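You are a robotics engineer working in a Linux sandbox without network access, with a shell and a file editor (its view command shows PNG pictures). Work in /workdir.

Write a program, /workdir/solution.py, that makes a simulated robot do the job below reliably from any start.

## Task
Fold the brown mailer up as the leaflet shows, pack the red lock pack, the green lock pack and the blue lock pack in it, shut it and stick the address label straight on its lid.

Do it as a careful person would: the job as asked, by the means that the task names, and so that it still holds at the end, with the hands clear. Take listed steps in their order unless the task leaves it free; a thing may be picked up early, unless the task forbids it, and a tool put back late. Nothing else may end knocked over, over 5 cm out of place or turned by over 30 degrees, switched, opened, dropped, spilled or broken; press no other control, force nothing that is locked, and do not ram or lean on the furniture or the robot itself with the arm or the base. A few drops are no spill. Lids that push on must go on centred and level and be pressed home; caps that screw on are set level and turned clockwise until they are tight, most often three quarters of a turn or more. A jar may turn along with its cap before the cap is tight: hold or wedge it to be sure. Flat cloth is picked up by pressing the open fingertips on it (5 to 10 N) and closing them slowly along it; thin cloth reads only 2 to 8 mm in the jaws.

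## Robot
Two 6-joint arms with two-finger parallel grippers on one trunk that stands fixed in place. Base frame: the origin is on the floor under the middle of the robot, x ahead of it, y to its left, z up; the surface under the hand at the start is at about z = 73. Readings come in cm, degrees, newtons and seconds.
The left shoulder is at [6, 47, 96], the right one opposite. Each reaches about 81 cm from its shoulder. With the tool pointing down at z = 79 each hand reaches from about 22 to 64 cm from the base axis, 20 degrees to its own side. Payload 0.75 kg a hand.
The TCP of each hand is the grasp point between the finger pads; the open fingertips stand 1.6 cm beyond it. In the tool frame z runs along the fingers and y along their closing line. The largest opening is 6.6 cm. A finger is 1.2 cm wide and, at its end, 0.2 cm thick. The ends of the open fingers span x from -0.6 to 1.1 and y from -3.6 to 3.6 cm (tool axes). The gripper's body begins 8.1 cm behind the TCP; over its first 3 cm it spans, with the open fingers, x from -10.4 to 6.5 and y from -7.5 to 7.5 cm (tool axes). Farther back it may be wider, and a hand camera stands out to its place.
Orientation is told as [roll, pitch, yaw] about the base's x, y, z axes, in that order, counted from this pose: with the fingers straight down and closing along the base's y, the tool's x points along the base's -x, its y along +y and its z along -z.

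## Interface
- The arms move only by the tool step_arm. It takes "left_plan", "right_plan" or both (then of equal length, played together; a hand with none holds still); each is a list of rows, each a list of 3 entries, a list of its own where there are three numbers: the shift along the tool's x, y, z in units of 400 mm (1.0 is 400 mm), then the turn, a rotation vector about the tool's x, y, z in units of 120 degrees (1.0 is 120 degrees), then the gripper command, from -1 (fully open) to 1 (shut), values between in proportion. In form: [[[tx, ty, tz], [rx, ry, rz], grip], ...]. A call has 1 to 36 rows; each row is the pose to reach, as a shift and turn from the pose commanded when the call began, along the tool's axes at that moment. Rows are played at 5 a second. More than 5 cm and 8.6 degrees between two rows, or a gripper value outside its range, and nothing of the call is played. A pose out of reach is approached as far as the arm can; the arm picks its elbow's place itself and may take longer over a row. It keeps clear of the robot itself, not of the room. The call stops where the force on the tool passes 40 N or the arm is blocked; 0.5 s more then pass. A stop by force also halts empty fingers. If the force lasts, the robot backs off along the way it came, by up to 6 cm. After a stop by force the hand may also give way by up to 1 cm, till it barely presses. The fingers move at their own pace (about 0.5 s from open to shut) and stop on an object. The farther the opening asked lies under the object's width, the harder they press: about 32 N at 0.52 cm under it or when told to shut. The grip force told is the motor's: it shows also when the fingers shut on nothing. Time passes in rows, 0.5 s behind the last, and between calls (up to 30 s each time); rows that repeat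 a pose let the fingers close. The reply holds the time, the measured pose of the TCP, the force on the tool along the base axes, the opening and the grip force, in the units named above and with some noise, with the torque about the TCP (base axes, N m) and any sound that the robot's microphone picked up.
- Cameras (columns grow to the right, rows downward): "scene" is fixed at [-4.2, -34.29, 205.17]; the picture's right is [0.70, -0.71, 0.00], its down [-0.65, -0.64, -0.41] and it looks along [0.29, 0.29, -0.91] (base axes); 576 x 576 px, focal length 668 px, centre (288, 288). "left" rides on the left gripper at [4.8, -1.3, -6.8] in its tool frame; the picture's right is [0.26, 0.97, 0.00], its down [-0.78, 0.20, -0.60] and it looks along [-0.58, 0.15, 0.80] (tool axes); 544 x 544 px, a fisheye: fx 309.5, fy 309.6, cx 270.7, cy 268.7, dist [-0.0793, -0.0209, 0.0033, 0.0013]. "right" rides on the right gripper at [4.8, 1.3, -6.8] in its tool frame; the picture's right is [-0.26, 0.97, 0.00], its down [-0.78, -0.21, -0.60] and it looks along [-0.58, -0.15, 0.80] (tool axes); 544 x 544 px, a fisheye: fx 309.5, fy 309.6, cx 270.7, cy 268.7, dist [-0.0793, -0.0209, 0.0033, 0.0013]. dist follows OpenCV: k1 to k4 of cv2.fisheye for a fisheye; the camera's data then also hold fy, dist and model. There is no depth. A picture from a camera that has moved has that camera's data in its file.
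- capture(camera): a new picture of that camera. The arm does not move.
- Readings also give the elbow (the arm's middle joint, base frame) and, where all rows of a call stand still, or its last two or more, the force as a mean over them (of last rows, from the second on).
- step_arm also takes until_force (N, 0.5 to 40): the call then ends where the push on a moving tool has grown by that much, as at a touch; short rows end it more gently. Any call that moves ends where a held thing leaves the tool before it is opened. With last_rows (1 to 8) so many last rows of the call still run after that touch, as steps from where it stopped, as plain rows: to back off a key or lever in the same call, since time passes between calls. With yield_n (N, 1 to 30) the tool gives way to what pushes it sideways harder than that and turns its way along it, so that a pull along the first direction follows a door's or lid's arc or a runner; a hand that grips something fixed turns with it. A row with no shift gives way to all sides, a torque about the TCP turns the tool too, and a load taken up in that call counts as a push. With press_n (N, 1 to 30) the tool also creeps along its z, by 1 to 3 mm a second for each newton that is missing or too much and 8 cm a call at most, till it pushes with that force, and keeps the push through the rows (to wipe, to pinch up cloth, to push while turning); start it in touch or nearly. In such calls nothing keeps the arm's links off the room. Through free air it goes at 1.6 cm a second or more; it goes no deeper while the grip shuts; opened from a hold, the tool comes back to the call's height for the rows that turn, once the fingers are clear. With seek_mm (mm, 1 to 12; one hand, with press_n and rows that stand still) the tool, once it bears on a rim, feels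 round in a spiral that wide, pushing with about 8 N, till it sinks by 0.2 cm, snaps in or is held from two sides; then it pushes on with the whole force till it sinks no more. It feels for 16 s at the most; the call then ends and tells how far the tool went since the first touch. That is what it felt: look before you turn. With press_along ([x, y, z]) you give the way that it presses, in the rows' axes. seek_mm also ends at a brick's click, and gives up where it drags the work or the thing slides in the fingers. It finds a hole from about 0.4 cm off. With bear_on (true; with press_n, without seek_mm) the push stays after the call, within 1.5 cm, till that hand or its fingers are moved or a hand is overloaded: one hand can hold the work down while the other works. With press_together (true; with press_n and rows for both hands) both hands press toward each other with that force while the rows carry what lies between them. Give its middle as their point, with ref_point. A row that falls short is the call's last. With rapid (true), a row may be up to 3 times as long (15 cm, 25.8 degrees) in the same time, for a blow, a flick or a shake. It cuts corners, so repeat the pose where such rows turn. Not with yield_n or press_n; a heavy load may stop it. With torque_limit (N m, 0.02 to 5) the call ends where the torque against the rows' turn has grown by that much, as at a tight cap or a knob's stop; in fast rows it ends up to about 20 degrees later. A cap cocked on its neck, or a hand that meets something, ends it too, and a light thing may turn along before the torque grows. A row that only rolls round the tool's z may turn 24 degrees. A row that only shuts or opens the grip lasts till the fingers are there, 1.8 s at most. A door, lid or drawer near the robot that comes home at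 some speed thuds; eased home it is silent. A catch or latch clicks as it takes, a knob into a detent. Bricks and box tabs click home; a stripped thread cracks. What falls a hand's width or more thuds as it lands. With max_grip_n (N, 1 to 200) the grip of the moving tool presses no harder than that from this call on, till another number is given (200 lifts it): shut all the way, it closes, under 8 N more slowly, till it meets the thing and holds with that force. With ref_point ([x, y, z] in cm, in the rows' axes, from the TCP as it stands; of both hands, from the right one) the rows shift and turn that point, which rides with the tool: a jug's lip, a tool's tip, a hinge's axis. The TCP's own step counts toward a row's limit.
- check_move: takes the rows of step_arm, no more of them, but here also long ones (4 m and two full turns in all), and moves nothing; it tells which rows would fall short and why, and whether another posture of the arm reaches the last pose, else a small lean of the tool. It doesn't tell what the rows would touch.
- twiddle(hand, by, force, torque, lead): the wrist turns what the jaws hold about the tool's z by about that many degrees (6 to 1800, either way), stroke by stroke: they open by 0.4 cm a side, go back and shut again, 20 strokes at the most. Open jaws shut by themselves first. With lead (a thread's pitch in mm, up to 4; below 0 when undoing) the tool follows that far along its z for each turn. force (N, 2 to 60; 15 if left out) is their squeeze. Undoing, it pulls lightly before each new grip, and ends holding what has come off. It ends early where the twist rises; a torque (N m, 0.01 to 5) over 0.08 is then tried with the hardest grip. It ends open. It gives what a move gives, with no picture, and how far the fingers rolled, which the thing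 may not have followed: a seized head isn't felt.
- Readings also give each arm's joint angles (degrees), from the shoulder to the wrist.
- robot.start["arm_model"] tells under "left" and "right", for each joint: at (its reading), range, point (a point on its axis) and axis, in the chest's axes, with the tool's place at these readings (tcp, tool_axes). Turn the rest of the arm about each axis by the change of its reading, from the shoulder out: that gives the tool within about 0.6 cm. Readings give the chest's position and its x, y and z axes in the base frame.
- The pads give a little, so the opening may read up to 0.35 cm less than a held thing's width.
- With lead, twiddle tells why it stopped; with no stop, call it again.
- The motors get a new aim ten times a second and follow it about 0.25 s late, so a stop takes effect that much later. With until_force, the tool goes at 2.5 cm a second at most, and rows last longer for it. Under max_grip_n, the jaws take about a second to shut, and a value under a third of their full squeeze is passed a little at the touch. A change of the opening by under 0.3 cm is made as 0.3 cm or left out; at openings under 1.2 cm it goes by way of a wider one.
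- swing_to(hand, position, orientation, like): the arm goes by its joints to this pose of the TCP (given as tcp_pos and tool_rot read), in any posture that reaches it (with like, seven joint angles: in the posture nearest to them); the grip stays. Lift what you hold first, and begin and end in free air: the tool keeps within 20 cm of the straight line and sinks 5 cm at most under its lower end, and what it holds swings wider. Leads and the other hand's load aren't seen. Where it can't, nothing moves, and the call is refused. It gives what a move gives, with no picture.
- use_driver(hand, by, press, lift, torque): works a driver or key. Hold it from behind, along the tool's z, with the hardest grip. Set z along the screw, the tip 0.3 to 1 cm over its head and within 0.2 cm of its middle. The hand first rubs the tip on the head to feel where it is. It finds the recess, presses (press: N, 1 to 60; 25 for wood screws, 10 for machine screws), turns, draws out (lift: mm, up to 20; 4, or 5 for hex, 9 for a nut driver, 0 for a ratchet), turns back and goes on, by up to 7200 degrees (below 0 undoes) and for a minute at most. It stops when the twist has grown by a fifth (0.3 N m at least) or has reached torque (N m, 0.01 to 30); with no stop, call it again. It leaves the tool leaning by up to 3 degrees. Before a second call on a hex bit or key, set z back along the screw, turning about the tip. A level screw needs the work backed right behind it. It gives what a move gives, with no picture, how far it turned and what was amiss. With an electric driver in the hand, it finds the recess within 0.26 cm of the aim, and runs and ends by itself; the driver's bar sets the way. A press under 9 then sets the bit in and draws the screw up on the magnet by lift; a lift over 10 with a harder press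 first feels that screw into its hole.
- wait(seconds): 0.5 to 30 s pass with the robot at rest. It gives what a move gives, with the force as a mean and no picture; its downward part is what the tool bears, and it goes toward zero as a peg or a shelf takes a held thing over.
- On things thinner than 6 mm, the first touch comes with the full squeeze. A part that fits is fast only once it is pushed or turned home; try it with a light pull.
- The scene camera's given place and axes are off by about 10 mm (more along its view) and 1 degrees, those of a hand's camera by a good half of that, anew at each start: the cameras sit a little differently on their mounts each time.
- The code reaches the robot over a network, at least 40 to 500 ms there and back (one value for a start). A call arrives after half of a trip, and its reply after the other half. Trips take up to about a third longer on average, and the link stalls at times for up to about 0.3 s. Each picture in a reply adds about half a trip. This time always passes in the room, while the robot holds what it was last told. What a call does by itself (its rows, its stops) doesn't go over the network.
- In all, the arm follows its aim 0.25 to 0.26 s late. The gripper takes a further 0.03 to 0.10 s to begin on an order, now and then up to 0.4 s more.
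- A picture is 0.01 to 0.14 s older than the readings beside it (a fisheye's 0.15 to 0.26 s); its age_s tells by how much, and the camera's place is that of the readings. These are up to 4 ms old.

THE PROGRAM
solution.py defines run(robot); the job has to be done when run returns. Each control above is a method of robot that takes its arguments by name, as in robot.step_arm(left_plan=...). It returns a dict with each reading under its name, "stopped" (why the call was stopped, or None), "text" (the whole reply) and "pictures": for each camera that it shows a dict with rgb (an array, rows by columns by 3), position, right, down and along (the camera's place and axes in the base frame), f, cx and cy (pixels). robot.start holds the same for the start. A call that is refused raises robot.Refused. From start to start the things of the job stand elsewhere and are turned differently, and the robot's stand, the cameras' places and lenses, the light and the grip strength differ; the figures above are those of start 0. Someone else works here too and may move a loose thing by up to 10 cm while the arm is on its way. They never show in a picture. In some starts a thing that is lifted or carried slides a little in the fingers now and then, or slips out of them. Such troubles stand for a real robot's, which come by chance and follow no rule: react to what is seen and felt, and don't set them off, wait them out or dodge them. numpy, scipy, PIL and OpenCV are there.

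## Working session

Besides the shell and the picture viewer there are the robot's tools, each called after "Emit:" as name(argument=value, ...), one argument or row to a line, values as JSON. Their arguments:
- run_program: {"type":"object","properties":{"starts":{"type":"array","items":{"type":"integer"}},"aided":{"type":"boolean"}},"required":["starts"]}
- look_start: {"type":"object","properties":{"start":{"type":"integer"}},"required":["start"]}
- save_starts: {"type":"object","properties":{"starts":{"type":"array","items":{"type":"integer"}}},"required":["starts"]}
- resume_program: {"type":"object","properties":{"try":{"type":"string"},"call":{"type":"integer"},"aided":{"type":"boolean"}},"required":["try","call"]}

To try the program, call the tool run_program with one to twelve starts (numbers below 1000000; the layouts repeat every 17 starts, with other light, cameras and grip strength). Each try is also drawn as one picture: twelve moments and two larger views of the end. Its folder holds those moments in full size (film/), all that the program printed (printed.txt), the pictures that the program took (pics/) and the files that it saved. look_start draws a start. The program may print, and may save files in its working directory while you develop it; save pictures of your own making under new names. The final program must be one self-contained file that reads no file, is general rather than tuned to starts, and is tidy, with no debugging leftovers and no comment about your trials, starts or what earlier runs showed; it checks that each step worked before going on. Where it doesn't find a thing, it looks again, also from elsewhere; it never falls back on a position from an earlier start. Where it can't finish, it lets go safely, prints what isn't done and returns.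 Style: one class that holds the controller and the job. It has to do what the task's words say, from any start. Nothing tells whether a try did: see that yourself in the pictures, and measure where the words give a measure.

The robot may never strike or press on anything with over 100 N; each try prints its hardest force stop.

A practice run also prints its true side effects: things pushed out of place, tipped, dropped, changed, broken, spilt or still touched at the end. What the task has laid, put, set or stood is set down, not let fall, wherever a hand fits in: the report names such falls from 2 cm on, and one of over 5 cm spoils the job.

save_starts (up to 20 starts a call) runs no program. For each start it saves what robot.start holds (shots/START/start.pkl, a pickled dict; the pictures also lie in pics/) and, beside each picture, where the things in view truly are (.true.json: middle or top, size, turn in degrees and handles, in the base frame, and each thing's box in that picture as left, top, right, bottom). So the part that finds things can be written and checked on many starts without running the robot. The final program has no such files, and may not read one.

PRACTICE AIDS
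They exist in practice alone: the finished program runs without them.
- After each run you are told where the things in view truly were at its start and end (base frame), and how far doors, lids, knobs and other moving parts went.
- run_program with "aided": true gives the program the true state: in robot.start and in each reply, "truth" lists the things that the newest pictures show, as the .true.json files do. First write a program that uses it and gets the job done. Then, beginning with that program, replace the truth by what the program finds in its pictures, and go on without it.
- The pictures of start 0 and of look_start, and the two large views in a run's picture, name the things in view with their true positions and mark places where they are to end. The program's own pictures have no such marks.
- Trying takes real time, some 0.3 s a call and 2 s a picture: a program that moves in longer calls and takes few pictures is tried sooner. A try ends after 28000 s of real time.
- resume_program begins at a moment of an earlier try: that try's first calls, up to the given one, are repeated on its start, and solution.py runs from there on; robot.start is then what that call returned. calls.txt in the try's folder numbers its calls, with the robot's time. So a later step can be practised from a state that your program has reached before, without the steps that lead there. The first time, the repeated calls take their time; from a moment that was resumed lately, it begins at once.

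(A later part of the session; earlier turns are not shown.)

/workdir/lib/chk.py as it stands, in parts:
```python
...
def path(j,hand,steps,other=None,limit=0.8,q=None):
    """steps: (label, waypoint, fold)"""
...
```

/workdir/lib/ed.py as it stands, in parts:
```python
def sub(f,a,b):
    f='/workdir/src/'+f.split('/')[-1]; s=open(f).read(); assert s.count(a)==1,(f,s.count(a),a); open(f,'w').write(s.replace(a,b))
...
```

```bash
cd /workdir && cmp solution.py tmp/sol_106.py && echo same && wc -l solution.py && diff -rq src tmp/src_106; grep -n "def " src/40_packs.py src/25_things.py src/50_fold.py
```

```text
same
2105 solution.py
src/40_packs.py:4:    def pack_grasp(self, pack, yaw, pitch, height=0.0, width=OPEN):
src/40_packs.py:7:    def choose_grasp(self, pack, goals):
src/40_packs.py:9:        def cost(place, yaw, pitch):
src/40_packs.py:28:    def in_box(self, place):
src/40_packs.py:32:    def rake(self, colour, way, hand, flat=True):
src/40_packs.py:34:        def at(point, force=(0, 0, 0)):
src/40_packs.py:47:    def draw_out(self, colour):
src/40_packs.py:54:    def set_right(self, colour, grasp, goal):
src/40_packs.py:61:    def pick(self, colour, goals):
src/40_packs.py:93:    def holds_pack(self):
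src/40_packs.py:96:    def set_down(self, colour, grasp, goal, way, width=OPEN):
src/40_packs.py:98:        def go_to(place, height, within):
src/40_packs.py:115:    def find_packs(self, colours=COLOURS):
src/40_packs.py:127:    def clearance(self, place, zones, colour):
src/40_packs.py:135:    def parking_spots(self, colour, zones, ahead=np.arange(55.8, 24, -2.0)):
src/40_packs.py:144:    def covered(self, colour):
src/40_packs.py:149:    def lane(self, place):
src/40_packs.py:153:    def beside_lid(self, x, height, goal):
src/40_packs.py:157:    def put_aside(self, colour, spots):
src/40_packs.py:169:    def make_room(self, zones, later=()):
src/40_packs.py:174:        def crowds(colour, areas):
src/40_packs.py:177:        def free_ground(colour):
src/40_packs.py:180:        def blocks(colour):
src/40_packs.py:196:    def work_zones(self):
src/40_packs.py:201:    def keep_clear(self):
src/40_packs.py:217:    def pack_in(self, colour, point):
src/40_packs.py:219:        def over(place, height):
src/25_things.py:5:    def patches(view, colour):
src/25_things.py:17:    def on_level(self, view, pixels, height):
src/25_things.py:22:    def expected(self, colour, point):
src/25_things.py:26:    def glimpse(self, view, colour):
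src/25_things.py:33:    def see_pack(self, view, colour, level=None):
src/25_things.py:48:    def fit_pack(self, view, pixels, level, expected):
src/25_things.py:50:        def filled(points):
src/25_things.py:54:        def pose(x):
src/25_things.py:57:        def outline(x):
src/25_things.py:65:        def misses(x):
src/25_things.py:79:    def see_packs(self, views, colours=COLOURS):
src/25_things.py:89:    def spot_label(self, view):
src/25_things.py:101:            def at(x, y):
src/25_things.py:112:    def fit_label(self, view, pose, spread):
src/25_things.py:120:        def moved(x):
src/25_things.py:123:        def contrast(x):
src/25_things.py:128:        def misses(x):
src/50_fold.py:4:    def spot(self, name, point, **angles):
src/50_fold.py:8:    def catch_edge(self, hand, place, edge, length, squeeze, press, gap, pitch=0, spin=0):
src/50_fold.py:13:        def at(roll, height, down=0.0, inward=0.0):
src/50_fold.py:27:    def roll_up(self, hand, place, edge, length, most, **grasp):
src/50_fold.py:33:        def at(angle):
src/50_fold.py:47:    def fork(self, angle, point, width=OPEN):
src/50_fold.py:52:    def open_flap(self, hand, name, least, yaw, edge, length, most, squeeze=7, gap=0.6, **grasp):
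src/50_fold.py:73:    def swing_back_wall(self, peak):
src/50_fold.py:87:    def leave_lid(self, start, rest):
src/50_fold.py:93:    def bear_down(self, wall, press=0.0):
src/50_fold.py:99:    def lid_pinch(self, wall, lid, width):
src/50_fold.py:104:    def set_back_wall(self, peak):
src/50_fold.py:106:        def reached():
src/50_fold.py:129:    def front_hook(self, angle, reach, drop=0.0, width=2.0):
src/50_fold.py:135:    def sweep_front_wall(self, peak=146):
src/50_fold.py:137:        def hook(angles):
src/50_fold.py:167:    def ear_push(self, hand, wall, angle, lift=0.0):
src/50_fold.py:182:    def sweep_ear(self, hand, wall, peak):
src/50_fold.py:194:    def side_touch(self, hand, y, z, lean, width, finger):
src/50_fold.py:198:    def straddle(self, height, width, press=0):
src/50_fold.py:202:    def wall_pinch(self, height, width, place=None, press=0):
src/50_fold.py:206:    def grasp_box(self):
src/50_fold.py:219:    def shift_box(self, goal):
src/50_fold.py:225:    def put_box(self, goal):
src/50_fold.py:232:    def right_side_place(self):
src/50_fold.py:234:        def cost(place):
src/50_fold.py:245:    def roll_side(self, hand):
src/50_fold.py:247:        def follow(points, pace=1.0):
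src/50_fold.py:283:    def latch(self, hand):
src/50_fold.py:285:        def at(height, width, press=0):
```

```bash
cd /workdir && cat src/40_packs.py
```

```text
    # ------------------------------------------------------------------ handling the packs

    def pack_grasp(self, pack, yaw, pitch, height=0.0, width=OPEN):
        return self.tip('left', [0, 0, 0.85 + height], [0, pitch, yaw], width, place=pack)

    def choose_grasp(self, pack, goals):
        """The grasp (yaw, pitch) and the first of the goals that the left hand reaches with it."""
        def cost(place, yaw, pitch):
            pose = self.pack_grasp(place, yaw, pitch)[0]
            x, y, z = carry(pose, np.concatenate(self.hand_blocks(OPEN))).T
            leaflet = np.minimum(x - 60 - 0.3 * (z - TABLE), min(27, place[1, 3]) - y).max()
            along, across, ahead = carry(inverse(lid), np.stack([x, y, z], 1)).T
            behind = np.min([along - 12, 30 - along, 14 - np.abs(across), 0.5 - ahead], 0).max()
            return self.strain('left', pose) + 0.3 * max(0, leaflet) + 0.3 * max(0, behind)

        lid = self.panel_poses(self.box, self.fold)[NAMES.index('lid')]
        grasps = [(yaw, pitch) for pitch in (0, 12, -12, 25, -25, 35, -35) for yaw in (0, 180)]
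        costs = {grasp: cost(pack, *grasp) + abs(grasp[1]) / 200 for grasp in grasps}
        options = []
        for goal in goals:
            for grasp in sorted(grasps, key=costs.get)[:6]:
                options.append((costs[grasp] + cost(goal, *grasp), grasp, goal))
                if options[-1][0] < 0.3:
                    return options[-1][1:]
        return min(options, key=lambda option: option[0])[1:]

    def in_box(self, place):
        """Whether a place is between the walls of the folded box."""
        return self.fold['right outer'] > 80 and (np.abs((inverse(self.box) @ place)[:2, 3]) < [5.9, 9.3]).all()

    def rake(self, colour, way, hand, flat=True):
        """Slide a pack under the shut fingertips of a hand that is turned like this. One that is not flat is felt for."""
        def at(point, force=(0, 0, 0)):
            return frame(hand[:3, :3], point - hand[:3, :3] @ [0.25, 0, 1.6]), 0.0, np.array(force, float)

        top = self.packs[colour][:3, 3] + PACK[2] * UP
        self.go(left=[at(top + z * UP) for z in (9, 1 if flat else 6)])
        if not flat:
            self.move(left=at(top - 0.5 * UP), pace=0.5, touching=True, until_force=8)
            top[2] = carry(self.tool('left'), [0.25, 0, 1.6])[2]
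        say('   rake',colour,top,way,flat)
        self.move(left=[at(top), at(top, -8 * UP), at(top + way, 3 * unit(way) - 8 * UP)], pace=1.0, touching=True)
        self.unhold('left', (TABLE + 11 - top[2]) * UP)
        self.packs[colour] = frame(None, way) @ self.packs[colour]

    def draw_out(self, colour):
        """Slide a pack that the jaws cannot get at toward the middle of the arm's reach."""
        top = self.packs[colour][:3, 3] + (PACK[2] - TABLE) * UP
        hands = [self.tip('left', top, [0, ahead, spin], place=FLOOR)[0] for spin in (0, 90) for ahead in (-15, 15, -25, 25, -35, 35)]
        self.rake(colour, 6.5 * np.array([np.sign(42 - top[0]), 0, 0]), min(hands, key=lambda hand: round(self.strain('left', hand), 1)))
        self.find_packs([colour])

    def set_right(self, colour, grasp, goal):
        """Rake a fallen pack flat: toward its goal if it is in the box, else away from the nearest other one."""
        pack = self.packs[colour]
        nearest = min((place for name, place in self.packs.items() if name != colour), key=lambda place: apart(place, pack)[0])
        way = (goal - pack if self.in_box(pack) else pack - nearest)[:3, 3] * [1, 1, 0]
        self.rake(colour, 3.5 * unit(way), self.pack_grasp(pack, *grasp)[0], flat=False)

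    def pick(self, colour, goals):
        """Take up a pack so that it can be set on one of the goals; gives the grasp and that goal."""
        for _ in range(12):
            before = self.packs[colour]
            grasp, goal = self.choose_grasp(before, goals)
            if not self.in_box(before) and self.strain('left', self.pack_grasp(before, *grasp)[0]) > 0.6:
                self.draw_out(colour)
                continue
            self.move(left=self.pack_grasp(before, *grasp, 8), pace=4.0, rest=2)
            view = self.picture('left')
            sight = self.see_pack(view, colour)
            pack = sight[0] if sight else self.glimpse(view, colour)
            say('   pick',colour,sight and round(sight[1]),None if pack is None else (pack[:3,3],round(heading(pack))),grasp)
            if pack is None:
                self.find_packs([colour])
                continue
            pack = self.packs[colour] = pack if pack[:3, 0] @ before[:3, 0] > 0 else pack @ frame(turn([0, 0, 180]))
            if np.max(np.divide(apart(pack, before), [1.9, 15])) > 1:
                continue
            if not sight:
                self.set_right(colour, grasp, goal)
                continue
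            width = 5.7 if self.in_box(pack) else OPEN
            self.go(left=self.pack_grasp(pack, *grasp, 2.2, width))
            self.move(left=self.pack_grasp(pack, *grasp, 0, width), pace=1.5)
            self.grip('left', 3.5)
            if self.holds_pack() and self.move(left=self.pack_grasp(pack, *grasp, 3, 3.5), touching=True):
                return grasp, goal
            self.grip('left', width)
            self.rise('left', 7)
        raise Failed(f'the {colour} pack could not be picked up')

    def holds_pack(self):
        return abs(self.now['left_width'] - PACK[1]) < 0.6

    def set_down(self, colour, grasp, goal, way, width=OPEN):
        """Carry the held pack by way of some places, lower it on its goal and let go; whether it was held till then."""
        def go_to(place, height, within):
            for _ in range(2):
                if not self.holds_pack() or self.go(left=self.pack_grasp(place, *grasp, height, 3.5), within=within, resume=0):
                    return

        for place in way:
            go_to(place, 0, 1.5)
        go_to(goal, 2.6, 0.25)
        if self.holds_pack():
            self.move(left=self.pack_grasp(goal, *grasp, -0.1, 3.5), pace=1.0, touching=True, resume=0)
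        done = self.holds_pack()
        last = self.tool('left') @ inverse(self.pack_grasp(frame(), *grasp)[0])
        self.packs[colour] = goal if done else on_table(*last[:2, 3], heading(last))
        self.grip('left', width)
        self.rise('left', 7 if done else max(1, TABLE + 11 - last[2, 3]))
        return done

    def find_packs(self, colours=COLOURS):
        """Look over the table with the left hand till these packs have been seen."""
        missing = list(colours)
        for point, angles in (([38, 20, 20], [0, 10, 0]), ([50, 18, 18], [0, 15, 0]), ([30, 24, 16], [0, 0, 0]),
                              ([44, 24, 20], [10, -3, 70]), ([36, 4, 24], [10, 10, 0])):
            self.move(left=self.tip('left', point, angles, OPEN, place=FLOOR), pace=4.0, rest=2)
            seen = self.see_packs([self.picture('left')], missing)
            missing = [colour for colour in missing if colour not in seen]
            if not missing:
                return
        raise Failed(f'the {missing[0]} pack was not found')

    def clearance(self, place, zones, colour):
        """The gap between a pack at this place and the zones, and the room that it and its grasp have to spare beside the other packs."""
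        rim = carry(place, [[x, y, 0] for x in np.linspace(-3.6, 3.6, 7) for y in np.linspace(-2.4, 2.4, 5)])
        fingers = carry(place, [[x, y, 0] for x in (-1.2, 1.2) for y in (-4.0, 4.0)])
        others = [carry(pack, corners(PACK)) for name, pack in self.packs.items() if name != colour]
        return (min(outside(zone, rim).min() for zone in zones),
                min(min(outside(other, rim).min() - 1.5, outside(other, fingers).min() - 0.4) for other in others))

    def parking_spots(self, colour, zones, ahead=np.arange(55.8, 24, -2.0)):
        """Places for a pack outside the zones: this far ahead, from the table's left edge on, or else on another pack."""
        places = (on_table(x, y, 0) for x in ahead for y in np.arange(self.leftmost, 0, -0.5))
        spots = list(islice((place for place in places if min(self.clearance(place, zones, colour)) > 0.1), 4))
        piles = [frame(None, PACK[2] * UP) @ pack for name, pack in self.packs.items()
                 if name != colour and self.clearance(pack, zones, name)[0] > -0.5 and self.covered(name) in (None, colour)]
        piles.sort(key=lambda pile: 10 * pile[2, 3] - pile[1, 3] + 5 * max(0, pile[0, 3] - 58))
        return [spot @ frame(turn([0, 0, yaw])) for spot in spots or piles[:1] for yaw in (0, 180)]

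    def covered(self, colour):
        """The pack that lies on this one, if any."""
        gaps = {name: pack[:3, 3] - self.packs[colour][:3, 3] for name, pack in self.packs.items()}
        return next((name for name, gap in gaps.items() if gap[2] > 1 and np.hypot(*gap[:2]) < 5), None)

    def lane(self, place):
        """How far ahead of the box's middle the left hand joins or leaves the lane beside the open lid, for this place."""
        return np.clip((inverse(self.box) @ place)[0, 3] - 6, 0, 19)

    def beside_lid(self, x, height, goal):
        """A place in that lane for a pack that is turned for its goal, tilted so that the hand leans away from the lid."""
        return self.box @ frame(turn([-15, 0, 0]), [x, 22, height]) @ frame((inverse(self.box) @ goal)[:3, :3])

    def put_aside(self, colour, spots):
        """Carry a pack, well above the others and round the lid if that stands up, to one of these places."""
        for _ in range(3 if spots else 0):
            grasp, goal = self.pick(colour, spots)
            height = max(pack[2, 3] for pack in self.packs.values()) + PACK[2] + 3.5
            way = [frame(None, (height - place[2, 3]) * UP) @ place for place in (self.packs[colour], goal)]
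            if self.fold['back'] > 60:
                way[1:1] = [self.beside_lid(self.lane(place), height - TABLE, goal) for place in way]
            if self.set_down(colour, grasp, goal, way):
                return
        raise Failed(f'the {colour} pack could not be put aside')

    def make_room(self, zones, later=()):
        """Carry the packs out of these zones, to places that the later zones spare too.

        Packs that lie badly on the far side, where they all go, are lined up first, and no pile is left higher than need be.
        """
        def crowds(colour, areas):
            return self.clearance(self.packs[colour], areas, colour)[0] < -0.5

        def free_ground(colour):
            return [spot[1, 3] for spot in self.parking_spots(colour, all_zones) if spot[2, 3] < TABLE + 1]

        def blocks(colour):
            x, y, _ = carry(self.packs[colour], corners(PACK)).min(0)
            return 42 < x < 58.5 and (crowds(colour, all_zones) or y + 3.6 < max(free_ground(colour), default=y))

        all_zones = [*zones, *later]
        for _ in range(8):
            urgent = [colour for colour in COLOURS
                      if crowds(colour, zones) or self.packs[colour][2, 3] > TABLE + 3 and free_ground(colour)]
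            if not urgent:
                return
            colours = [colour for colour in COLOURS[::-1] if (colour in urgent or blocks(colour)) and not self.covered(colour)]
            spots = {colour: self.parking_spots(colour, all_zones) for colour in colours or urgent}
            colour = max(spots, key=lambda name: (len(spots[name]) > 0, max(44, self.packs[name][0, 3])))
            self.put_aside(colour, spots[colour] or self.parking_spots(colour, zones))
        raise Failed('the packs could not be put aside')

    def work_zones(self):
        """What the blank and the hands sweep while it is folded."""
        return [np.array([[x, y] for x in xs for y in (-40, self.line + reach)])
                for xs, reach in (((10, 51.5), 24.5), ((22, 50.5), 33), ((10, 58), 9))]

    def keep_clear(self):
        """Look from the left hand's rest for packs that have been moved into the way, and put them aside again."""
        view, zones, moved = self.picture('left'), self.work_zones(), False
        for colour in COLOURS:
            last = self.packs[colour]
            for pixels in self.patches(view, colour):
                points = self.on_level(view, pixels, last[2, 3] + PACK[2] - TABLE)
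                middle, within = points.mean(0), np.any([outside(zone, points) < -1 for zone in zones], 0)
                say('   clear',colour,len(pixels),round(np.hypot(*middle[:2] - last[:2, 3]),1),round(within.mean(),2))
                if len(pixels) > 300 and 2.5 < np.hypot(*middle[:2] - last[:2, 3]) < 13 and within.mean() > 0.35:
                    self.packs[colour], moved = on_table(*middle[:2], heading(last)), True
        if moved:
            self.make_room(zones)
            self.park()
            self.look()

    def pack_in(self, colour, point):
        """Carry a pack round the open lid and set it on this point in the box; one that falls is taken up again."""
        def over(place, height):
            return frame(None, (TABLE + height - place[2, 3]) * UP) @ place

        for _ in range(7):
            box, past = self.box, self.lane(self.packs[colour])
            self.move(left=[self.tip('left', [x, 23, 11], [15, -10, 0], OPEN) for x in (0, past)], pace=4.0)
            cover = self.covered(colour)
            if cover:
                self.put_aside(cover, self.parking_spots(cover, [carry(box, corners([90, 33, 0]))], (30, 48, 39)))
                continue
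            grasp, goal = self.pick(colour, [box @ frame(turn([0, 0, yaw]), point) for yaw in (0, 180)])
            spot = inverse(box) @ goal
            self.look()
            self.box = box if self.near(box, 0.8, 2.5) else self.box
            goal = self.box @ spot
            way = [self.beside_lid(x, height, goal) for x, height in ((past, 7), (0, 7), (0, 8.5))] + [over(goal, 8.5)]
            start = [over(self.packs[colour], 8.5)] if self.in_box(self.packs[colour]) else way[:-1]
            if not self.set_down(colour, grasp, goal, start + way[-1:], 5.6):
                continue
            self.play([{'left': (self.sent['left'], OPEN)}] * 2)
            sight = self.see_pack(self.picture('left'), colour, point[2])
            say('  in', None if sight is None else ((inverse(self.box) @ sight[0])[:3, 3], heading(inverse(self.box) @ sight[0])))
            self.move(left=[self.pack_grasp(place, *grasp, 1) for place in way[:1:-1]], pace=4.0)
            if sight and (np.abs(carry(inverse(self.box) @ sight[0], corners(PACK))[:, :2] - [1, 0]) < [5.4, 6.8]).all():
                self.packs[colour] = sight[0]
                return
        raise Failed(f'the {colour} pack could not be put in the box')
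```

```bash
cd /workdir && sed -n 1,90p src/25_things.py; sed -n 160,195p src/50_fold.py; cat src/80_job.py
```

```text
    # ------------------------------------------------------------------ packs and label in pictures

    @staticmethod
    def patches(view, colour):
        """The pixels of each patch that has a pack's colour; the thin rim round its print shows that only faintly."""
        warm, red = view['warm'], view['red']
        strength = np.minimum(*{'red': (red / 0.7, warm / 0.7), 'green': (-red / 0.4, (warm - red) / 0.1),
                                'blue': (-warm / 0.55, (red - warm) / 0.25)}[colour])
        strength = strength * (view['hidden'] < 0.5) * (view['light'] > 2.6)
        strong, faint = strength > 1, (strength > 0.4) & (view['light'] > 4.0)
        faint &= ~binary_dilation(strong, iterations=3)
        count, parts = cv2.connectedComponents(binary_dilation(strong | faint, iterations=3).astype(np.uint8))
        return [np.argwhere((parts == part) & (strong | faint))[:, ::-1]
                for part in np.flatnonzero(np.bincount(parts[strong], minlength=count) > 60)]

    def on_level(self, view, pixels, height):
        """The points that these pixels show, if they lie this high over the table."""
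        eye, rays = view['pose'][:3, 3], self.rays(view, pixels)
        return eye + rays * ((TABLE + height - eye[2]) / np.minimum(rays[..., 2:], -1e-3))

    def expected(self, colour, point):
        """Whether a point is near where this pack was last known to be."""
        return colour in self.packs and np.hypot(*self.packs[colour][:2, 3] - point[:2]) < 9

    def glimpse(self, view, colour):
        """Roughly where a pack is that shows near its last place, however it lies, or None."""
        spreads = [self.on_level(view, pixels, 3.0) for pixels in sorted(self.patches(view, colour), key=len) if len(pixels) > 300]
        middles = [(points.min(0) + points.max(0)) / 2 for points in spreads]
        middles = [middle for middle in middles if self.expected(colour, middle)]
        return on_table(*middles[-1][:2], heading(self.packs[colour])) if middles else None

    def see_pack(self, view, colour, level=None):
        """A pack's pose from its outline and how well that is seen, or None; it may lie on another pack."""
        others, sights = [pack for name, pack in self.packs.items() if name != colour], []
        for pixels in self.patches(view, colour):
            x, y, _ = self.on_level(view, pixels, PACK[2]).mean(0)
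            tops = [pack[2, 3] + PACK[2] - TABLE for pack in others if np.hypot(*pack[:2, 3] - [x, y]) < 8]
            if 14 < x < 72 and -28 < y < 44:
                for height in [0.0, *tops] if level is None else [level]:
                    pose, score = self.fit_pack(view, pixels, height, self.expected(colour, [x, y]))
                    gaps = [pack[:3, 3] - pose[:3, 3] for pack in others]
                    clash = any(abs(gap[2]) < 1 and np.hypot(*gap[:2]) < 4.2 for gap in gaps)
                    borne = height < 1 or any(gap[2] < -1 and np.hypot(*gap[:2]) < 3.5 for gap in gaps)
                    sights.append((pose, score * (1 if borne and not clash else 0.5)))
        return max((sight for sight in sights if sight[1] > 0), key=lambda sight: sight[1], default=None)

    def fit_pack(self, view, pixels, level, expected):
        """The pack that fits a patch best, and a score that is 0 unless its outline shows and, if it is not expected, its print."""
        def filled(points):
            hull = cv2.convexHull(np.round(points * 8).astype(np.int32))
            return cv2.fillConvexPoly(np.zeros(view['hidden'].shape, np.uint8), hull, 1, shift=3)

        def pose(x):
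            return frame(turn([0, 0, x[2]]), [x[0], x[1], TABLE + level])

        def outline(x):
            return self.project(view, carry(pose(x), corners(PACK)))

        seen, clear = filled(pixels), view['hidden'] < 0.5
        rim = np.argwhere(seen > cv2.erode(seen, np.ones((3, 3), np.uint8)))[::2, ::-1]
        free = self.sample(cv2.dilate(view['hidden'], np.ones((7, 7), np.uint8)), rim) < 0.5
        middle = self.on_level(view, rim, level + 1.5).mean(0)

        def misses(x):
            miss = outside(outline(x), rim)
            return np.r_[np.where(free, miss, np.maximum(miss, 0)), 0.3 * (x[:2] - middle[:2])]

        x = min((least_squares(misses, [*middle[:2], yaw], loss='soft_l1', x_scale=[1, 1, 15], max_nfev=20)
                 for yaw in (0, 60, 120)), key=lambda fit: fit.cost).x
        model, top = filled(outline(x)), filled(outline(x)[1::2]) & clear
        overlap = (seen & model)[clear].sum() / max(1, (seen | model)[clear].sum())
        shown = model[clear].sum() / max(1, model.sum())
        white = np.hypot(view['warm'] + 0.1, view['red'] + 0.04) < 0.3
        white &= view['light'] > np.median(self.sample(view['light'], pixels)) + 0.3
        likely = 1.0 if (white & top).sum() > 0.12 * top.sum() else 0.5 * expected
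        return pose(x), (overlap > 0.78 and shown > 0.6) * likely * (overlap * shown) ** 3 * np.sqrt(seen.sum())

    def see_packs(self, views, colours=COLOURS):
        """Note the best sighting of each pack in these views; gives the colours that were seen."""
        seen = []
        for colour in colours:
            sights = [sight for sight in (self.see_pack(view, colour) for view in views) if sight]
            if sights:
                self.packs[colour] = max(sights, key=lambda sight: sight[1])[0]
                seen.append(colour)
        return seen

    def spot_label(self, view):
        """Roughly where a view shows the white label on the dark top of its feeder, or None."""
                break
            aim = min(peak + 18, aim + short)
        self.dwell(18)
        self.peek('right')
        self.move(right=hook(np.linspace(aim, 70, 7)) + [self.front_hook(70, 5, -6, 3.0)], pace=1.5, touching=True)
        self.fold.update({'front': 0.6 * peak, 'left front ear': -15, 'right front ear': -15})

    def ear_push(self, hand, wall, angle, lift=0.0):
        """The waypoint with the shut fingertips on the outside of an ear.

        The left ears are pushed low, to spare the walls, which nothing holds up yet.
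        """
        name, back, low = f'{hand} {wall} ear', wall == 'back', hand == 'left'
        ahead = np.interp(angle, [-45, 0, 15, 70, 130], [0, 12, 14, -16, -20] if back else [-6, -12, -12, -6, -4])
        leans = [44, 46, 48] if low else [46, 30, 18] if back else [18, 18, 18]
        lean, height, reach = (np.interp(angle, [15, 80, 130], values)
                               for values in (leans, [7.4, 8.6, 8.2] if low else [8, 9.6, 9.8], [13.5, 13.1, 13.0]))
        upright = np.interp(angle, [-10, 15, 80], [self.fold[wall], 97, 94]) if low else 90
        point = self.spot(name, [height if back else -height, SIDE[hand] * reach, -0.3], **{wall: upright, name: max(angle, -40)})
        point[0] += np.sign(point[0]) * max(0, -40 - angle) / 10
        return self.tip(hand, point * [1, SIDE[hand], 1] + lift * np.array([0, sin(lean), cos(lean)]), [lean, ahead, 0])

    def sweep_ear(self, hand, wall, peak):
        """Push an ear in, past its place."""
        name = f'{hand} {wall} ear'
        start = self.fold[name] - 25
        self.move(**{hand: [self.ear_push(hand, wall, start, lift) for lift in (8, 0)]})
        self.move(**{hand: [self.ear_push(hand, wall, angle) for angle in np.linspace(start + 16, peak, 13)]},
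                  pace=1.2, touching=True, rest=8)
        self.peek(OTHER[hand],hand)
        self.move(**{hand: [self.ear_push(hand, wall, angle, lift) for angle, lift in ((100, 0), (70, 0.5), (60, 8))]},
                  touching=True)
        self.fold[name] = 0.56 * peak

    def side_touch(self, hand, y, z, lean, width, finger):
        """The waypoint with a fingertip here in the cross-section of this hand's side wall."""

    # ------------------------------------------------------------------ the job, step by step

    def survey(self):
        self.calibrate()
        self.find_packs()
        self.find_label()
        self.leftmost = max(pack[1, 3] for pack in self.packs.values())
        self.line = min(1.0, self.leftmost - 19.5)

    def clear_table(self):
        """Put the packs where the blank and the hands won't meet them, and lay the blank square."""
        goal = on_table(27.7, self.line, 0)
        parts = ([(-6, 23), (6, 23)], [(-12.2, 14.5), (21, 14)], [(21, 8.2), (28, 7.8), (29.4, 5.8)])
        swept = [np.concatenate([carry(between(self.box, goal, share), [[x, s * y, 0] for x, y in part for s in (1, -1)])
                                 for share in (0, 0.5, 1)]) for part in parts]
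        for zones, later in ((swept, self.work_zones()), (self.work_zones(), [])):
            self.make_room(zones, later)
            self.park()
            self.look()
            self.bring(27.7)

    def raise_lid(self):
        """Crease the back wall, so that the lid stands off the table."""
        for _ in range(4):
            self.bring(27.7)
            self.open_flap('left', 'left wing', 12.5, 0, (19.9, 13.6), 5.4, 44, pitch=-22)
            self.keep_clear()
            self.clamp('right')
            self.swing_back_wall(95)
            self.peek('left')
            self.leave_lid(95, 52)
            self.unhold('right')
            self.park()
            self.look({'back': 60, 'left wing': 8, 'lid': 4})
            if self.fold['back'] > 27:
                return
        raise Failed('the lid could not be raised')

    def fold_front(self):
        for _ in range(4):
            self.keep_clear()
            self.bring(37.5)
            self.open_flap('right', 'front', 11, -90, (3.2, 12.2), 6.3, 40, squeeze=8, pitch=12, gap=0.4)
            self.hold('left', (3.5, 3.6), (26, 5, -78), 15)
            self.sweep_front_wall()
            self.unhold('left', (0, 4, 10))
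            self.park()
            self.look({'front': 90, 'back': 5, 'left front ear': 35, 'right front ear': 35})
            if self.fold['front'] > 78:
                return
        raise Failed('the front wall does not stay up')

    def fold_back(self):
        for peak, least in ((166, 87), (169, 86), (172, 84), (172, 80)):
            self.bring(31, 1.0)
            self.keep_clear()
            self.clamp('right')
            self.set_back_wall(peak)
            self.unhold('right')
            self.park()
            self.look({'back': 70, 'lid': 30, 'left back ear': 35, 'right back ear': 35, 'left wing': 8, 'front': 5})
            if self.fold['back'] > least:
                return
        raise Failed('the back wall does not stay up')

    def open_side(self, hand):
        self.open_flap(hand, f'{hand} inner', 11.5, 0, (-0.8, 22.55), 6.25, 44, pitch=-6, spin=180, gap=0.45)

    def open_sides(self):
        self.keep_clear()
        self.bring(37.5, 1.5)
        for hand in SIDE:
            self.open_side(hand)

    def fold_left_ears(self):
        for peak in (150, 158, 164, 164):
            walls = [wall for wall in ('back', 'front') if self.fold[f'left {wall} ear'] < 68]
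            if not walls:
                return
            self.keep_clear()
            self.clamp('right', (-1.2, 14.0), 4.8)
            for wall in walls:
                self.sweep_ear('left', wall, peak)
            self.unhold('right', (0, 0, 12))
            self.park()
            self.look({'left front ear': 140, 'left back ear': 140, 'front': 5, 'back': 5, 'lid': 5, 'left inner': 4})
        raise Failed('the left ears do not stay in')

    def fold_left_side(self):
        for _ in range(4):
            self.fold_left_ears()
            if self.fold['left inner'] < 10:
                self.open_side('left')
            self.go(right=[self.straddle(height, 6.2) for height in (12, 1.5)])
            self.move(right=[self.straddle(CARD, *step) for step in ((6.2, 0), (6.2, 14), (3.5, 14))],
                      pace=0.5, touching=True, rest=3)
            self.look({'lid': 5, 'left inner': 4})
            if self.roll_side('left'):
                self.latch('left')
            self.move(right=self.straddle(CARD, 6.2), touching=True)
            self.unhold('right', (0, 0, 12))
            self.park()
            if self.side_holds('left'):
                return
        raise Failed('the left side could not be rolled in')

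    def side_holds(self, side):
        """See whether a side that was rolled in has stayed so, has sprung back or was missed."""
        def state(*angles):
            return {**self.fold, **{f'{side} {part}': angle for part, angle in
                                    zip(('outer', 'top', 'inner', 'front ear', 'back ear'), (*angles, 87, 87))}}

        views = self.free_views()
        states = [{**state(90, 81, 98), 'front': 90, 'back': 89}, state(50, 35, 65), self.fold]
        fits = [self.track(views, self.box, fold, {'lid': 5})[3]['good'].mean() for fold in states]
        say('   side',side,'clicks',self.clicks,np.round(fits,2))
        fits[0] += 0.06 if self.clicks else -0.12
        best = int(np.argmax(fits))
        self.fold = states[best]
        loose = {'lid': 5, 'right inner': 5, 'right front ear': 5, 'right back ear': 5} if side == 'left' else {'lid': 5}
        if best:
            loose.update({f'{side} outer': 45, f'{side} top': 35, f'{side} inner': 30, 'back': 5})
        if best == 2:
            loose.update({f'{side} front ear': 30, f'{side} back ear': 30})
        self.look(loose, views)
        return best == 0

    def fold_right_ears(self):
        self.grasp_box()
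        self.shift_box(self.right_side_place())
        self.look({'lid': 5, 'right inner': 5, 'right front ear': 25, 'right back ear': 25})
        for _ in range(3):
            walls = [wall for wall in ('front', 'back') if self.fold[f'right {wall} ear'] < 60]
            if not walls:
                return
            for wall in walls:
                self.sweep_ear('right', wall, 152)
            self.park('right')
            self.look({'right front ear': 140, 'right back ear': 140, 'lid': 5, 'right inner': 4})
        raise Failed('the right ears do not stay in')

    def fold_right_side(self):
        for _ in range(4):
            if self.fold['right inner'] < 10:
                self.open_side('right')
            if self.roll_side('right'):
                self.latch('right')
            self.park('right')
            if self.side_holds('right'):
                self.put_box(on_table(32, self.line, 0))
                return
        raise Failed('the right side could not be rolled in')

    def pack(self):
        for colour, point in zip(COLOURS, ([0.7, -2.5, CARD], [0.7, 3.15, CARD], [0.7, 0.3, CARD + PACK[2]])):
            self.pack_in(colour, point)
        self.park()
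        self.look({'lid': 5})

    def square_box(self):
        """Bring the open box back in front of the robot if it has strayed."""
        if not self.near(on_table(32, self.line, 0), 2.0, 8):
            self.grasp_box()
            self.put_box(on_table(32, self.line, 0))

    def crease_lid(self):
        """Fold the tuck flap and both wings forward, one hand holding the lid for the other."""
        self.square_box()
        self.take_lid()
        self.crease_tuck()
        self.fold_wing('right')
        self.move(left=[self.lid_touch('left', 0, y, 0, width, 0) for y, width in ((6.5, 0), (6.5, 5), (6.5, 5), (17, 5))], touching=True)
        self.fold_wing('left')
        self.set_flaps(SIDE)

    def set_flaps(self, hands):
        """Give the wings that these hands pinch time to set, let go, and fold again what springs back too far."""
        for _ in range(3):
            self.dwell(14)
            self.move(**{hand: self.leave_wing(hand) for hand in hands}, pace=1.2, touching=True)
            self.fold['lid'] = -10
            self.park()
            self.look({'lid': 30, 'tuck': 45, 'left wing': 40, 'right wing': 40})
            hands = [hand for hand in SIDE if self.fold[f'{hand} wing'] < 84] or ['left'] * int(self.fold['tuck'] < 42)
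            if not hands:
                return
            for hand in hands:
                self.fold_wing(hand)
            if hands == ['left'] and self.fold['tuck'] < 42:
                self.crease_tuck()
        raise Failed('the flaps of the lid do not stay folded')

    def see_lid(self, loose):
        """Look at the box after a push on its lid, which may have moved either. While a pack shows, the lid is not shut."""
        self.park()
        views = self.free_views()
        self.look({'back': 1, **loose}, views, [{'lid': lid, 'tuck': 60} for lid in (5, 28, 50)])
        spots = [self.on_level(view, pixels, 3.0).mean(0) for view in views for colour in COLOURS
                 for pixels in self.patches(view, colour) if len(pixels) > 300]
        say('   packs show',[self.in_box(frame(None, spot)) for spot in spots])
        if self.fold['lid'] > 72 and any(self.in_box(frame(None, spot)) for spot in spots):
            self.fold.update(lid=28, tuck=60)
            self.look({'back': 1, 'lid': 30, 'tuck': 25}, views)

    def shut(self):
        """Bring the lid down in stages and tuck it in; what is seen after each decides the next."""
        for attempt in range(10):
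            if not self.near(on_table(33, self.line, 0), 3.3, 12):
                self.centre_box(on_table(32, self.line, 0))
                self.see_lid({'lid': 12})
            if self.fold['lid'] < max(18, 29 - 3 * attempt):
                self.tip_lid()
                self.see_lid({'lid': 45, 'tuck': 25})
                if self.fold['lid'] < 15:  # a wing has landed on its side wall
                    for hand in SIDE:
                        self.fold_wing(hand)
                    self.set_flaps(SIDE)
            elif self.fold['lid'] < 38:
                self.lower_lid()
                self.see_lid({'lid': 45, 'tuck': 4})
            else:
                home = self.tuck_in()
                self.see_lid({'lid': 55})
                if home and self.fold['lid'] > 72:
                    self.fold['lid'] = 91
                    return
                self.fold['tuck'] = 55
                self.look({'lid': 8, 'tuck': 40})
        raise Failed('the lid does not stay shut')

    def stick_label(self):
        """Take the label from its feeder to the lid; one that stays on the finger is laid again."""
        self.slide_shut_box(on_table(39.5, self.line, 0))
        self.park()
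        self.look()
        self.peel_label()
        for _ in range(4):
            grip = self.held_label()
            if grip is None:
                self.find_label()
                self.peel_label()
                continue
            self.lay_label(grip)
            label = self.label_on_lid()
            if label is not None:
                self.press_label(label)
                return
        raise Failed('the label could not be laid on the lid')

    def steps(self):
        """The steps, under what they achieve."""
        return {'folding the mailer': [self.survey, self.clear_table, self.raise_lid, self.fold_front, self.fold_back,
                                       self.open_sides, self.fold_left_ears, self.fold_left_side, self.fold_right_ears,
                                       self.fold_right_side],
                'packing it': [self.pack], 'shutting it': [self.crease_lid, self.shut], 'labelling it': [self.stick_label]}

    def withdraw(self):
        """Set down a pack that is still held, let go and take the hands clear."""
        if self.holds_pack() and self.now['left_grasp_force'] > 10:
            self.move(left=self.shifted('left', (TABLE + 2.2 - self.tool('left')[2, 3]) * UP), touching=True, until_force=15)
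        self.restart(SIDE)
        self.move(**{hand: [self.shifted(hand, z * UP, OPEN) for z in (0, 0, 0, 8)] for hand in SIDE}, touching=True, max_grip_n=200)
        self.park()

    def run(self):
        """Do the steps in their order; where one cannot be done, let go and tell what is left."""
        undone = self.steps()
        try:
            for name, steps in self.steps().items():
                for step in steps:
                    step()
                del undone[name]
        except (Failed, ValueError, self.robot.Refused) as error:
            print(f'Stopped, as {error}. Not done: {", ".join(undone)}.')
            with suppress(Failed, self.robot.Refused):
                self.withdraw()
        else:
            print('The mailer is folded, packed, shut and labelled.')
```

```bash
cd /workdir && cat tmp/r13.py tmp/r14.py; cat lib/replay.py
```

```text
import sys; sys.path.insert(0,'/workdir/lib')
from replay import *
from job import *
j=Replay('105_114'); j.offset={h:np.zeros(6) for h in SIDE}
j.fold.update({'front':88,'back':86,'lid':-27,'left wing':15,'left back ear':-35,'left front ear':-15,'left inner':15})
j.box=on_table(37.5,1,0)
def dense(p,w=0):
    s=np.linspace(0,1,9)[:,None,None,None]
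    out=[]
    for k,b in enumerate(j.hand_blocks(w)):
        q=(b[:,None]*s+b[None]*(1-s)).reshape(-1,3); out.append(np.c_[carry(p,q),np.full(len(q),k)])
    return np.concatenate(out)
for a in (-75,-60,-45,-30,-15,0,15,30,45,60,75):
    p=j.ear_push('left','back',a)[0]; P=dense(p); m=P[:,0]>51.8
    tip=carry(p,[0.25,0,1.6])-[0,0,73]
    if m.any():
        q=P[m][P[m,2].argmin()]; low=P[m&(P[:,2]<77.6)]
        print(a,'tip',tip,'lowest',q-[0,0,73,0],'low zone',low[:,:2].min(0) if len(low) else '',low[:,:2].max(0) if len(low) else '')
    else: print(a,'tip',tip,'clear')
import sys; sys.path.insert(0,'/workdir/lib')
from replay import *
from job import *
j=Replay('107_128')
for i in (278,292,356,365,375,384,393,403,412,435,437,439,441,443):
    v=j.views([i])[0]; row=[]
    for c in COLOURS:
        for px in j.patches(v,c):
            x,y,_=j.on_level(v,px,2).mean(0)
            if len(px)>300 and 45<x<72 and 5<y<40:
                F=[j.fit_pack(v,px,h,True) for h in (0,2)]
                row.append(f"{c[0]}{len(px)} "+' / '.join(f"({p[0,3]:.1f},{p[1,3]:.1f},{heading(p):.0f}) {s:.0f}" for p,s in F))
    print(i,' | '.join(row))
"""Offline: a calibrated job object for a try of the finished program, and its pictures as views."""
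import sys,glob,json,pickle,os,copy,numpy as np
from PIL import Image
from scipy.spatial.transform import Rotation
sys.path.insert(0,'/workdir/lib')
import builtins; builtins.say=print; builtins.lab=lambda *a:None
import job as J
np.set_printoptions(precision=2,suppress=True,linewidth=200)
class R: pass
class Replay(J.MailerJob):
    def __init__(s,name):
        n,k=name.split('_'); s.dir=f'/workdir/runs/{int(n):03d}_start{k}'
        r=R(); r.start=pickle.load(open(f'/workdir/shots/{k}/start.pkl','rb')); super().__init__(r); s.now=dict(s.now)
        s.ids=sorted({int(os.path.basename(f)[:3]) for f in glob.glob(s.dir+'/pics/*.png')})[1:]
        c=f'/workdir/tmp/cal_{name}.pkl'
        if os.path.exists(c): s.__dict__.update(pickle.load(open(c,'rb')))
        else:
            V=[v for i in range(0,10,2) for v in s.views(s.ids[i:i+2])]; print('adjust',s.adjust(V))
            pickle.dump({k:getattr(s,k) for k in('offset','mount_error','grey','box')},open(c,'wb'))
    def shot(s,i):
        f=glob.glob(f'{s.dir}/pics/{i:03d}_*.png')[0]; d=json.load(open(f[:-3]+'json')); d['rgb']=np.array(Image.open(f).convert('RGB')); return f[:-4].split('_')[-1],d
    def put(s,hand,pose,width=6.6):
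        off=s.offset[hand]; s.offset[hand]=0*off; q=s.solve(hand,pose); s.offset[hand]=off
        a=np.zeros(7); a[J.JOINTS]=q
        s.now.update({hand+'_joint angles':a,hand+'_tcp_pos':pose[:3,3],hand+'_width':width,hand+'_tool_rot':Rotation.from_matrix(pose[:3,:3]@J.DOWN).as_euler('xyz',degrees=True)})
    def views(s,ids):
        S=[s.shot(i) for i in ids]
        for h,d in S: s.put(h,s.camera_pose(d)@J.inverse(s.mount[h]))
        return [s.develop(h,d) for h,d in S]
    def park(s,*h): raise J.Failed('would park')
    def draw(s,views,f='/workdir/tmp/a.png',size=544):
        import cv2
        ims=[]
        for v in views:
            im=v['rgb'].copy(); p=s.contour(v,s.panel_poses(s.box,s.fold))[2]
            for x,y in p: cv2.circle(im,(int(x),int(y)),1,(0,255,0),-1)
            ims.append(im)
        return np.hstack(ims)
    def tell(s,*names): return (s.box[:2,3].round(1),round(J.heading(s.box),1),{n:round(s.fold[n]) for n in names})
```

```bash
cd /workdir && echo BEFORE && ./mk.sh >/dev/null 2>&1; python3 tmp/r13.py 2>&1 | tail -11
python3 - <<'E'
import sys; sys.path.insert(0,'lib')
from ed import *
sub('src/50_fold.py',"""        leans = [44, 46, 48] if low""","""        ahead -= low * back * max(0, -45 - angle) / 2  # keeps the gripper's body off the parked packs
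        leans = [44, 46, 48] if low""")
E
./mk.sh; echo AFTER; python3 tmp/r13.py 2>&1 | tail -11; python3 tmp/r14.py 2>&1 | tail -15; grep -n "def hand_blocks" -A16 src/*.py; grep -n "^def outside" -A12 src/00_head.py; grep -n "^def apart" -A6 src/00_head.py; grep -n "^PACK" src/00_head.py
```

```text
BEFORE
-75 tip [50.23 13.16  1.42] lowest [51.98 16.63  2.86  0.  ] low zone [51.83 15.34] [53.18 26.61]
-60 tip [48.73 13.16  1.42] lowest [60.78 22.39  7.52  6.  ] low zone  
-45 tip [47.23 13.16  1.42] lowest [59.28 22.39  7.52  6.  ] low zone  
-30 tip [46.14 13.67  1.46] lowest [58.91 22.3   6.94  6.  ] low zone  
-15 tip [45.1  14.23  1.53] lowest [58.54 22.22  6.35  6.  ] low zone  
0 tip [43.84 14.5   1.65] lowest [57.87 21.82  5.78  6.  ] low zone  
15 tip [42.49 14.46  1.55] lowest [56.8  21.44  5.32  6.  ] low zone  
30 tip [41.4  14.04  1.72] lowest [54.48 22.43  6.83  6.  ] low zone  
45 tip [40.48 13.37  1.93] lowest [52.07 23.04  8.22  6.  ] low zone  
60 tip [39.78 12.5   2.18] clear
75 tip [39.34 11.5   2.46] clear
AFTER
-75 tip [50.23 13.16  1.42] lowest [51.98 22.98  8.13  6.  ] low zone  
-60 tip [48.73 13.16  1.42] lowest [51.98 22.75  7.9   6.  ] low zone  
-45 tip [47.23 13.16  1.42] lowest [59.28 22.39  7.52  6.  ] low zone  
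-30 tip [46.14 13.67  1.46] lowest [58.91 22.3   6.94  6.  ] low zone  
-15 tip [45.1  14.23  1.53] lowest [58.54 22.22  6.35  6.  ] low zone  
0 tip [43.84 14.5   1.65] lowest [57.87 21.82  5.78  6.  ] low zone  
15 tip [42.49 14.46  1.55] lowest [56.8  21.44  5.32  6.  ] low zone  
30 tip [41.4  14.04  1.72] lowest [54.48 22.43  6.83  6.  ] low zone  
45 tip [40.48 13.37  1.93] lowest [52.07 23.04  8.22  6.  ] low zone  
60 tip [39.78 12.5   2.18] clear
75 tip [39.34 11.5   2.46] clear
278 r1403 (56.1,18.7,178) 41 / (54.9,19.3,-7) 29 | g990 (57.0,26.0,1) 17 / (55.7,26.3,-179) 14 | b318 (54.4,27.5,-90) 0 / (53.3,27.7,-90) 0
292 r1378 (56.1,18.5,174) 33 / (54.7,18.9,164) 0 | g1521 (57.7,23.3,-17) 38 / (56.2,23.6,163) 47 | b407 (54.9,27.4,-94) 0 / (53.8,27.6,-94) 0
356 r4263 (56.0,18.7,-0) 89 / (56.3,19.0,172) 0 | g4364 (55.7,23.7,-17) 51 / (56.1,23.6,163) 66 | b1660 (56.1,29.9,-17) 0 / (56.4,29.2,-18) 0
365 r4604 (56.3,18.7,-0) 95 / (56.4,19.2,-180) 0 | g5240 (56.1,23.6,162) 56 / (56.5,23.6,-18) 75 | b1891 (56.4,29.8,-17) 0 / (56.0,24.7,-2) 0
375 r5093 (57.3,17.8,0) 102 / (57.3,17.8,0) 0 | g6619 (57.3,22.8,162) 66 / (57.6,22.8,-18) 104 | b2159 (56.8,25.4,3) 0 / (57.8,23.2,93) 0
384 r6415 (58.3,16.6,-3) 84 / (57.1,16.0,-20) 0 | g7948 (59.7,22.1,-17) 60 / (58.6,21.4,-16) 97 | b2536 (57.2,25.5,33) 0 / (56.0,21.4,95) 0
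393 r6220 (58.7,16.5,-4) 63 / (56.2,14.4,78) 0 | g7603 (61.3,21.1,-20) 62 / (60.1,20.4,-19) 90 | b2642 (59.2,23.7,4) 0 / (57.3,20.6,94) 0
403 r5782 (58.7,16.9,175) 70 / (57.9,16.1,-8) 0 | g6806 (62.9,20.7,-15) 58 / (61.6,20.1,166) 86 | b2793 (60.3,23.3,11) 0 / (58.6,20.3,101) 0
412 r7177 (59.1,16.7,173) 81 / (57.2,18.3,85) 0 | g6255 (65.3,19.1,-11) 53 / (63.6,18.6,175) 85 | b2974 (62.2,22.6,19) 40 / (60.8,22.3,19) 0
435 r2310 (50.9,36.5,91) 0 / (51.7,35.4,92) 0 | g5035 (59.6,21.7,-49) 60 / (59.9,22.1,130) 92 | b2507 (64.4,23.9,130) 0 / (63.2,21.6,83) 0
437 g8991 (60.5,21.4,-50) 0 / (59.7,22.1,130) 109 | b1596 (62.3,22.6,-7) 0 / (60.9,21.7,83) 0
439 g6933 (60.5,21.4,-48) 55 / (59.7,22.1,-50) 101 | b1655 (63.4,21.3,82) 0 / (61.3,21.8,81) 0
441 g9560 (60.5,21.6,127) 0 / (59.6,22.1,130) 113 | b1808 (62.3,22.6,-7) 0 / (60.0,23.1,-8) 0
443 g6929 (60.7,21.5,127) 55 / (59.7,22.0,-50) 100 | b1658 (63.3,21.2,83) 0 / (60.3,23.1,-8) 0
src/20_vision.py:64:    def hand_blocks(width, body=True):
src/20_vision.py-65-        """The corners of the convex blocks that make up a hand, in its tool frame."""
src/20_vision.py-66-        def block(*levels):
src/20_vision.py-67-            return np.array([[x, y, z] for xs, ys, z in levels for x in xs for y in ys])
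src/20_vision.py-68-
src/20_vision.py-69-        blocks = []
src/20_vision.py-70-        for s in (1, -1):
src/20_vision.py-71-            tip = ((-0.3, 0.8), s * (width / 2 + np.array([0, 0.2])), 1.6)
src/20_vision.py-72-            root = ((-2.7, 2.7), s * (width / 2 + np.array([0.4, 2.8])), -5.3)
src/20_vision.py-73-            slide = ((-2.7, 2.7), s * (width / 2 + np.array([-1.0, 3.6])), -7.8)
src/20_vision.py-74-            blocks += [block(tip, root), block(root, slide)]
src/20_vision.py-75-        if body:
src/20_vision.py-76-            blocks += [block(((-2.5, 2), (-7.6, 7.6), -7.8), ((-2.5, 2), (-7.6, 7.6), -10.6)),
src/20_vision.py-77-                       block(((2, 6.6), (-3, 3), -6.8), ((2, 6.6), (-3, 3), -10.5)),
src/20_vision.py-78-                       block(((-11.8, -2), (-2.4, 2.4), -9.2), ((-11.8, -2), (-2.4, 2.4), -14.3)),
src/20_vision.py-79-                       block(((-3.5, 3.5), (-3.5, 3.5), -10.6), ((-3.5, 3.5), (-3.5, 3.5), -24))]
src/20_vision.py-80-        return blocks
103:def outside(outline, points):
104-    """How far each point lies outside the convex hull of an outline in the plane (below 0: inside)."""
105-    sides = ConvexHull(outline[:, :2]).equations
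106-    return (points[..., :2] @ sides[:, :2].T + sides[:, 2]).max(-1)
107-
108-
109-def blank_panels():
110-    """The flat blank. Each panel: parent, crease's distance, outward direction, outline."""
111-    def both(half):
112-        return half + [(x, -y) for x, y in half[::-1]]
113-
114-    ear = [(6.3, 9), (6.3, 14.2), (6.6, 14.45), (10.55, 14.45), (11.95, 12.1), (12.1, 9)]
115-    wing = [(12.5, 8.2), (13.1, 10), (14.2, 11.35), (15.6, 12.45), (17.5, 13.6), (21.1, 13.6), (23.05, 8.2)]
85:def apart(a, b):
86-    """Distance and angle between two poses."""
87-    return np.linalg.norm(a[:3, 3] - b[:3, 3]), np.linalg.norm(turn_of(a[:3, :3].T @ b[:3, :3]))
88-
89-
90-def sin(angle):
91-    return np.sin(np.radians(angle))
23:PACK = np.array([7.2, 4.8, 2.0])
```

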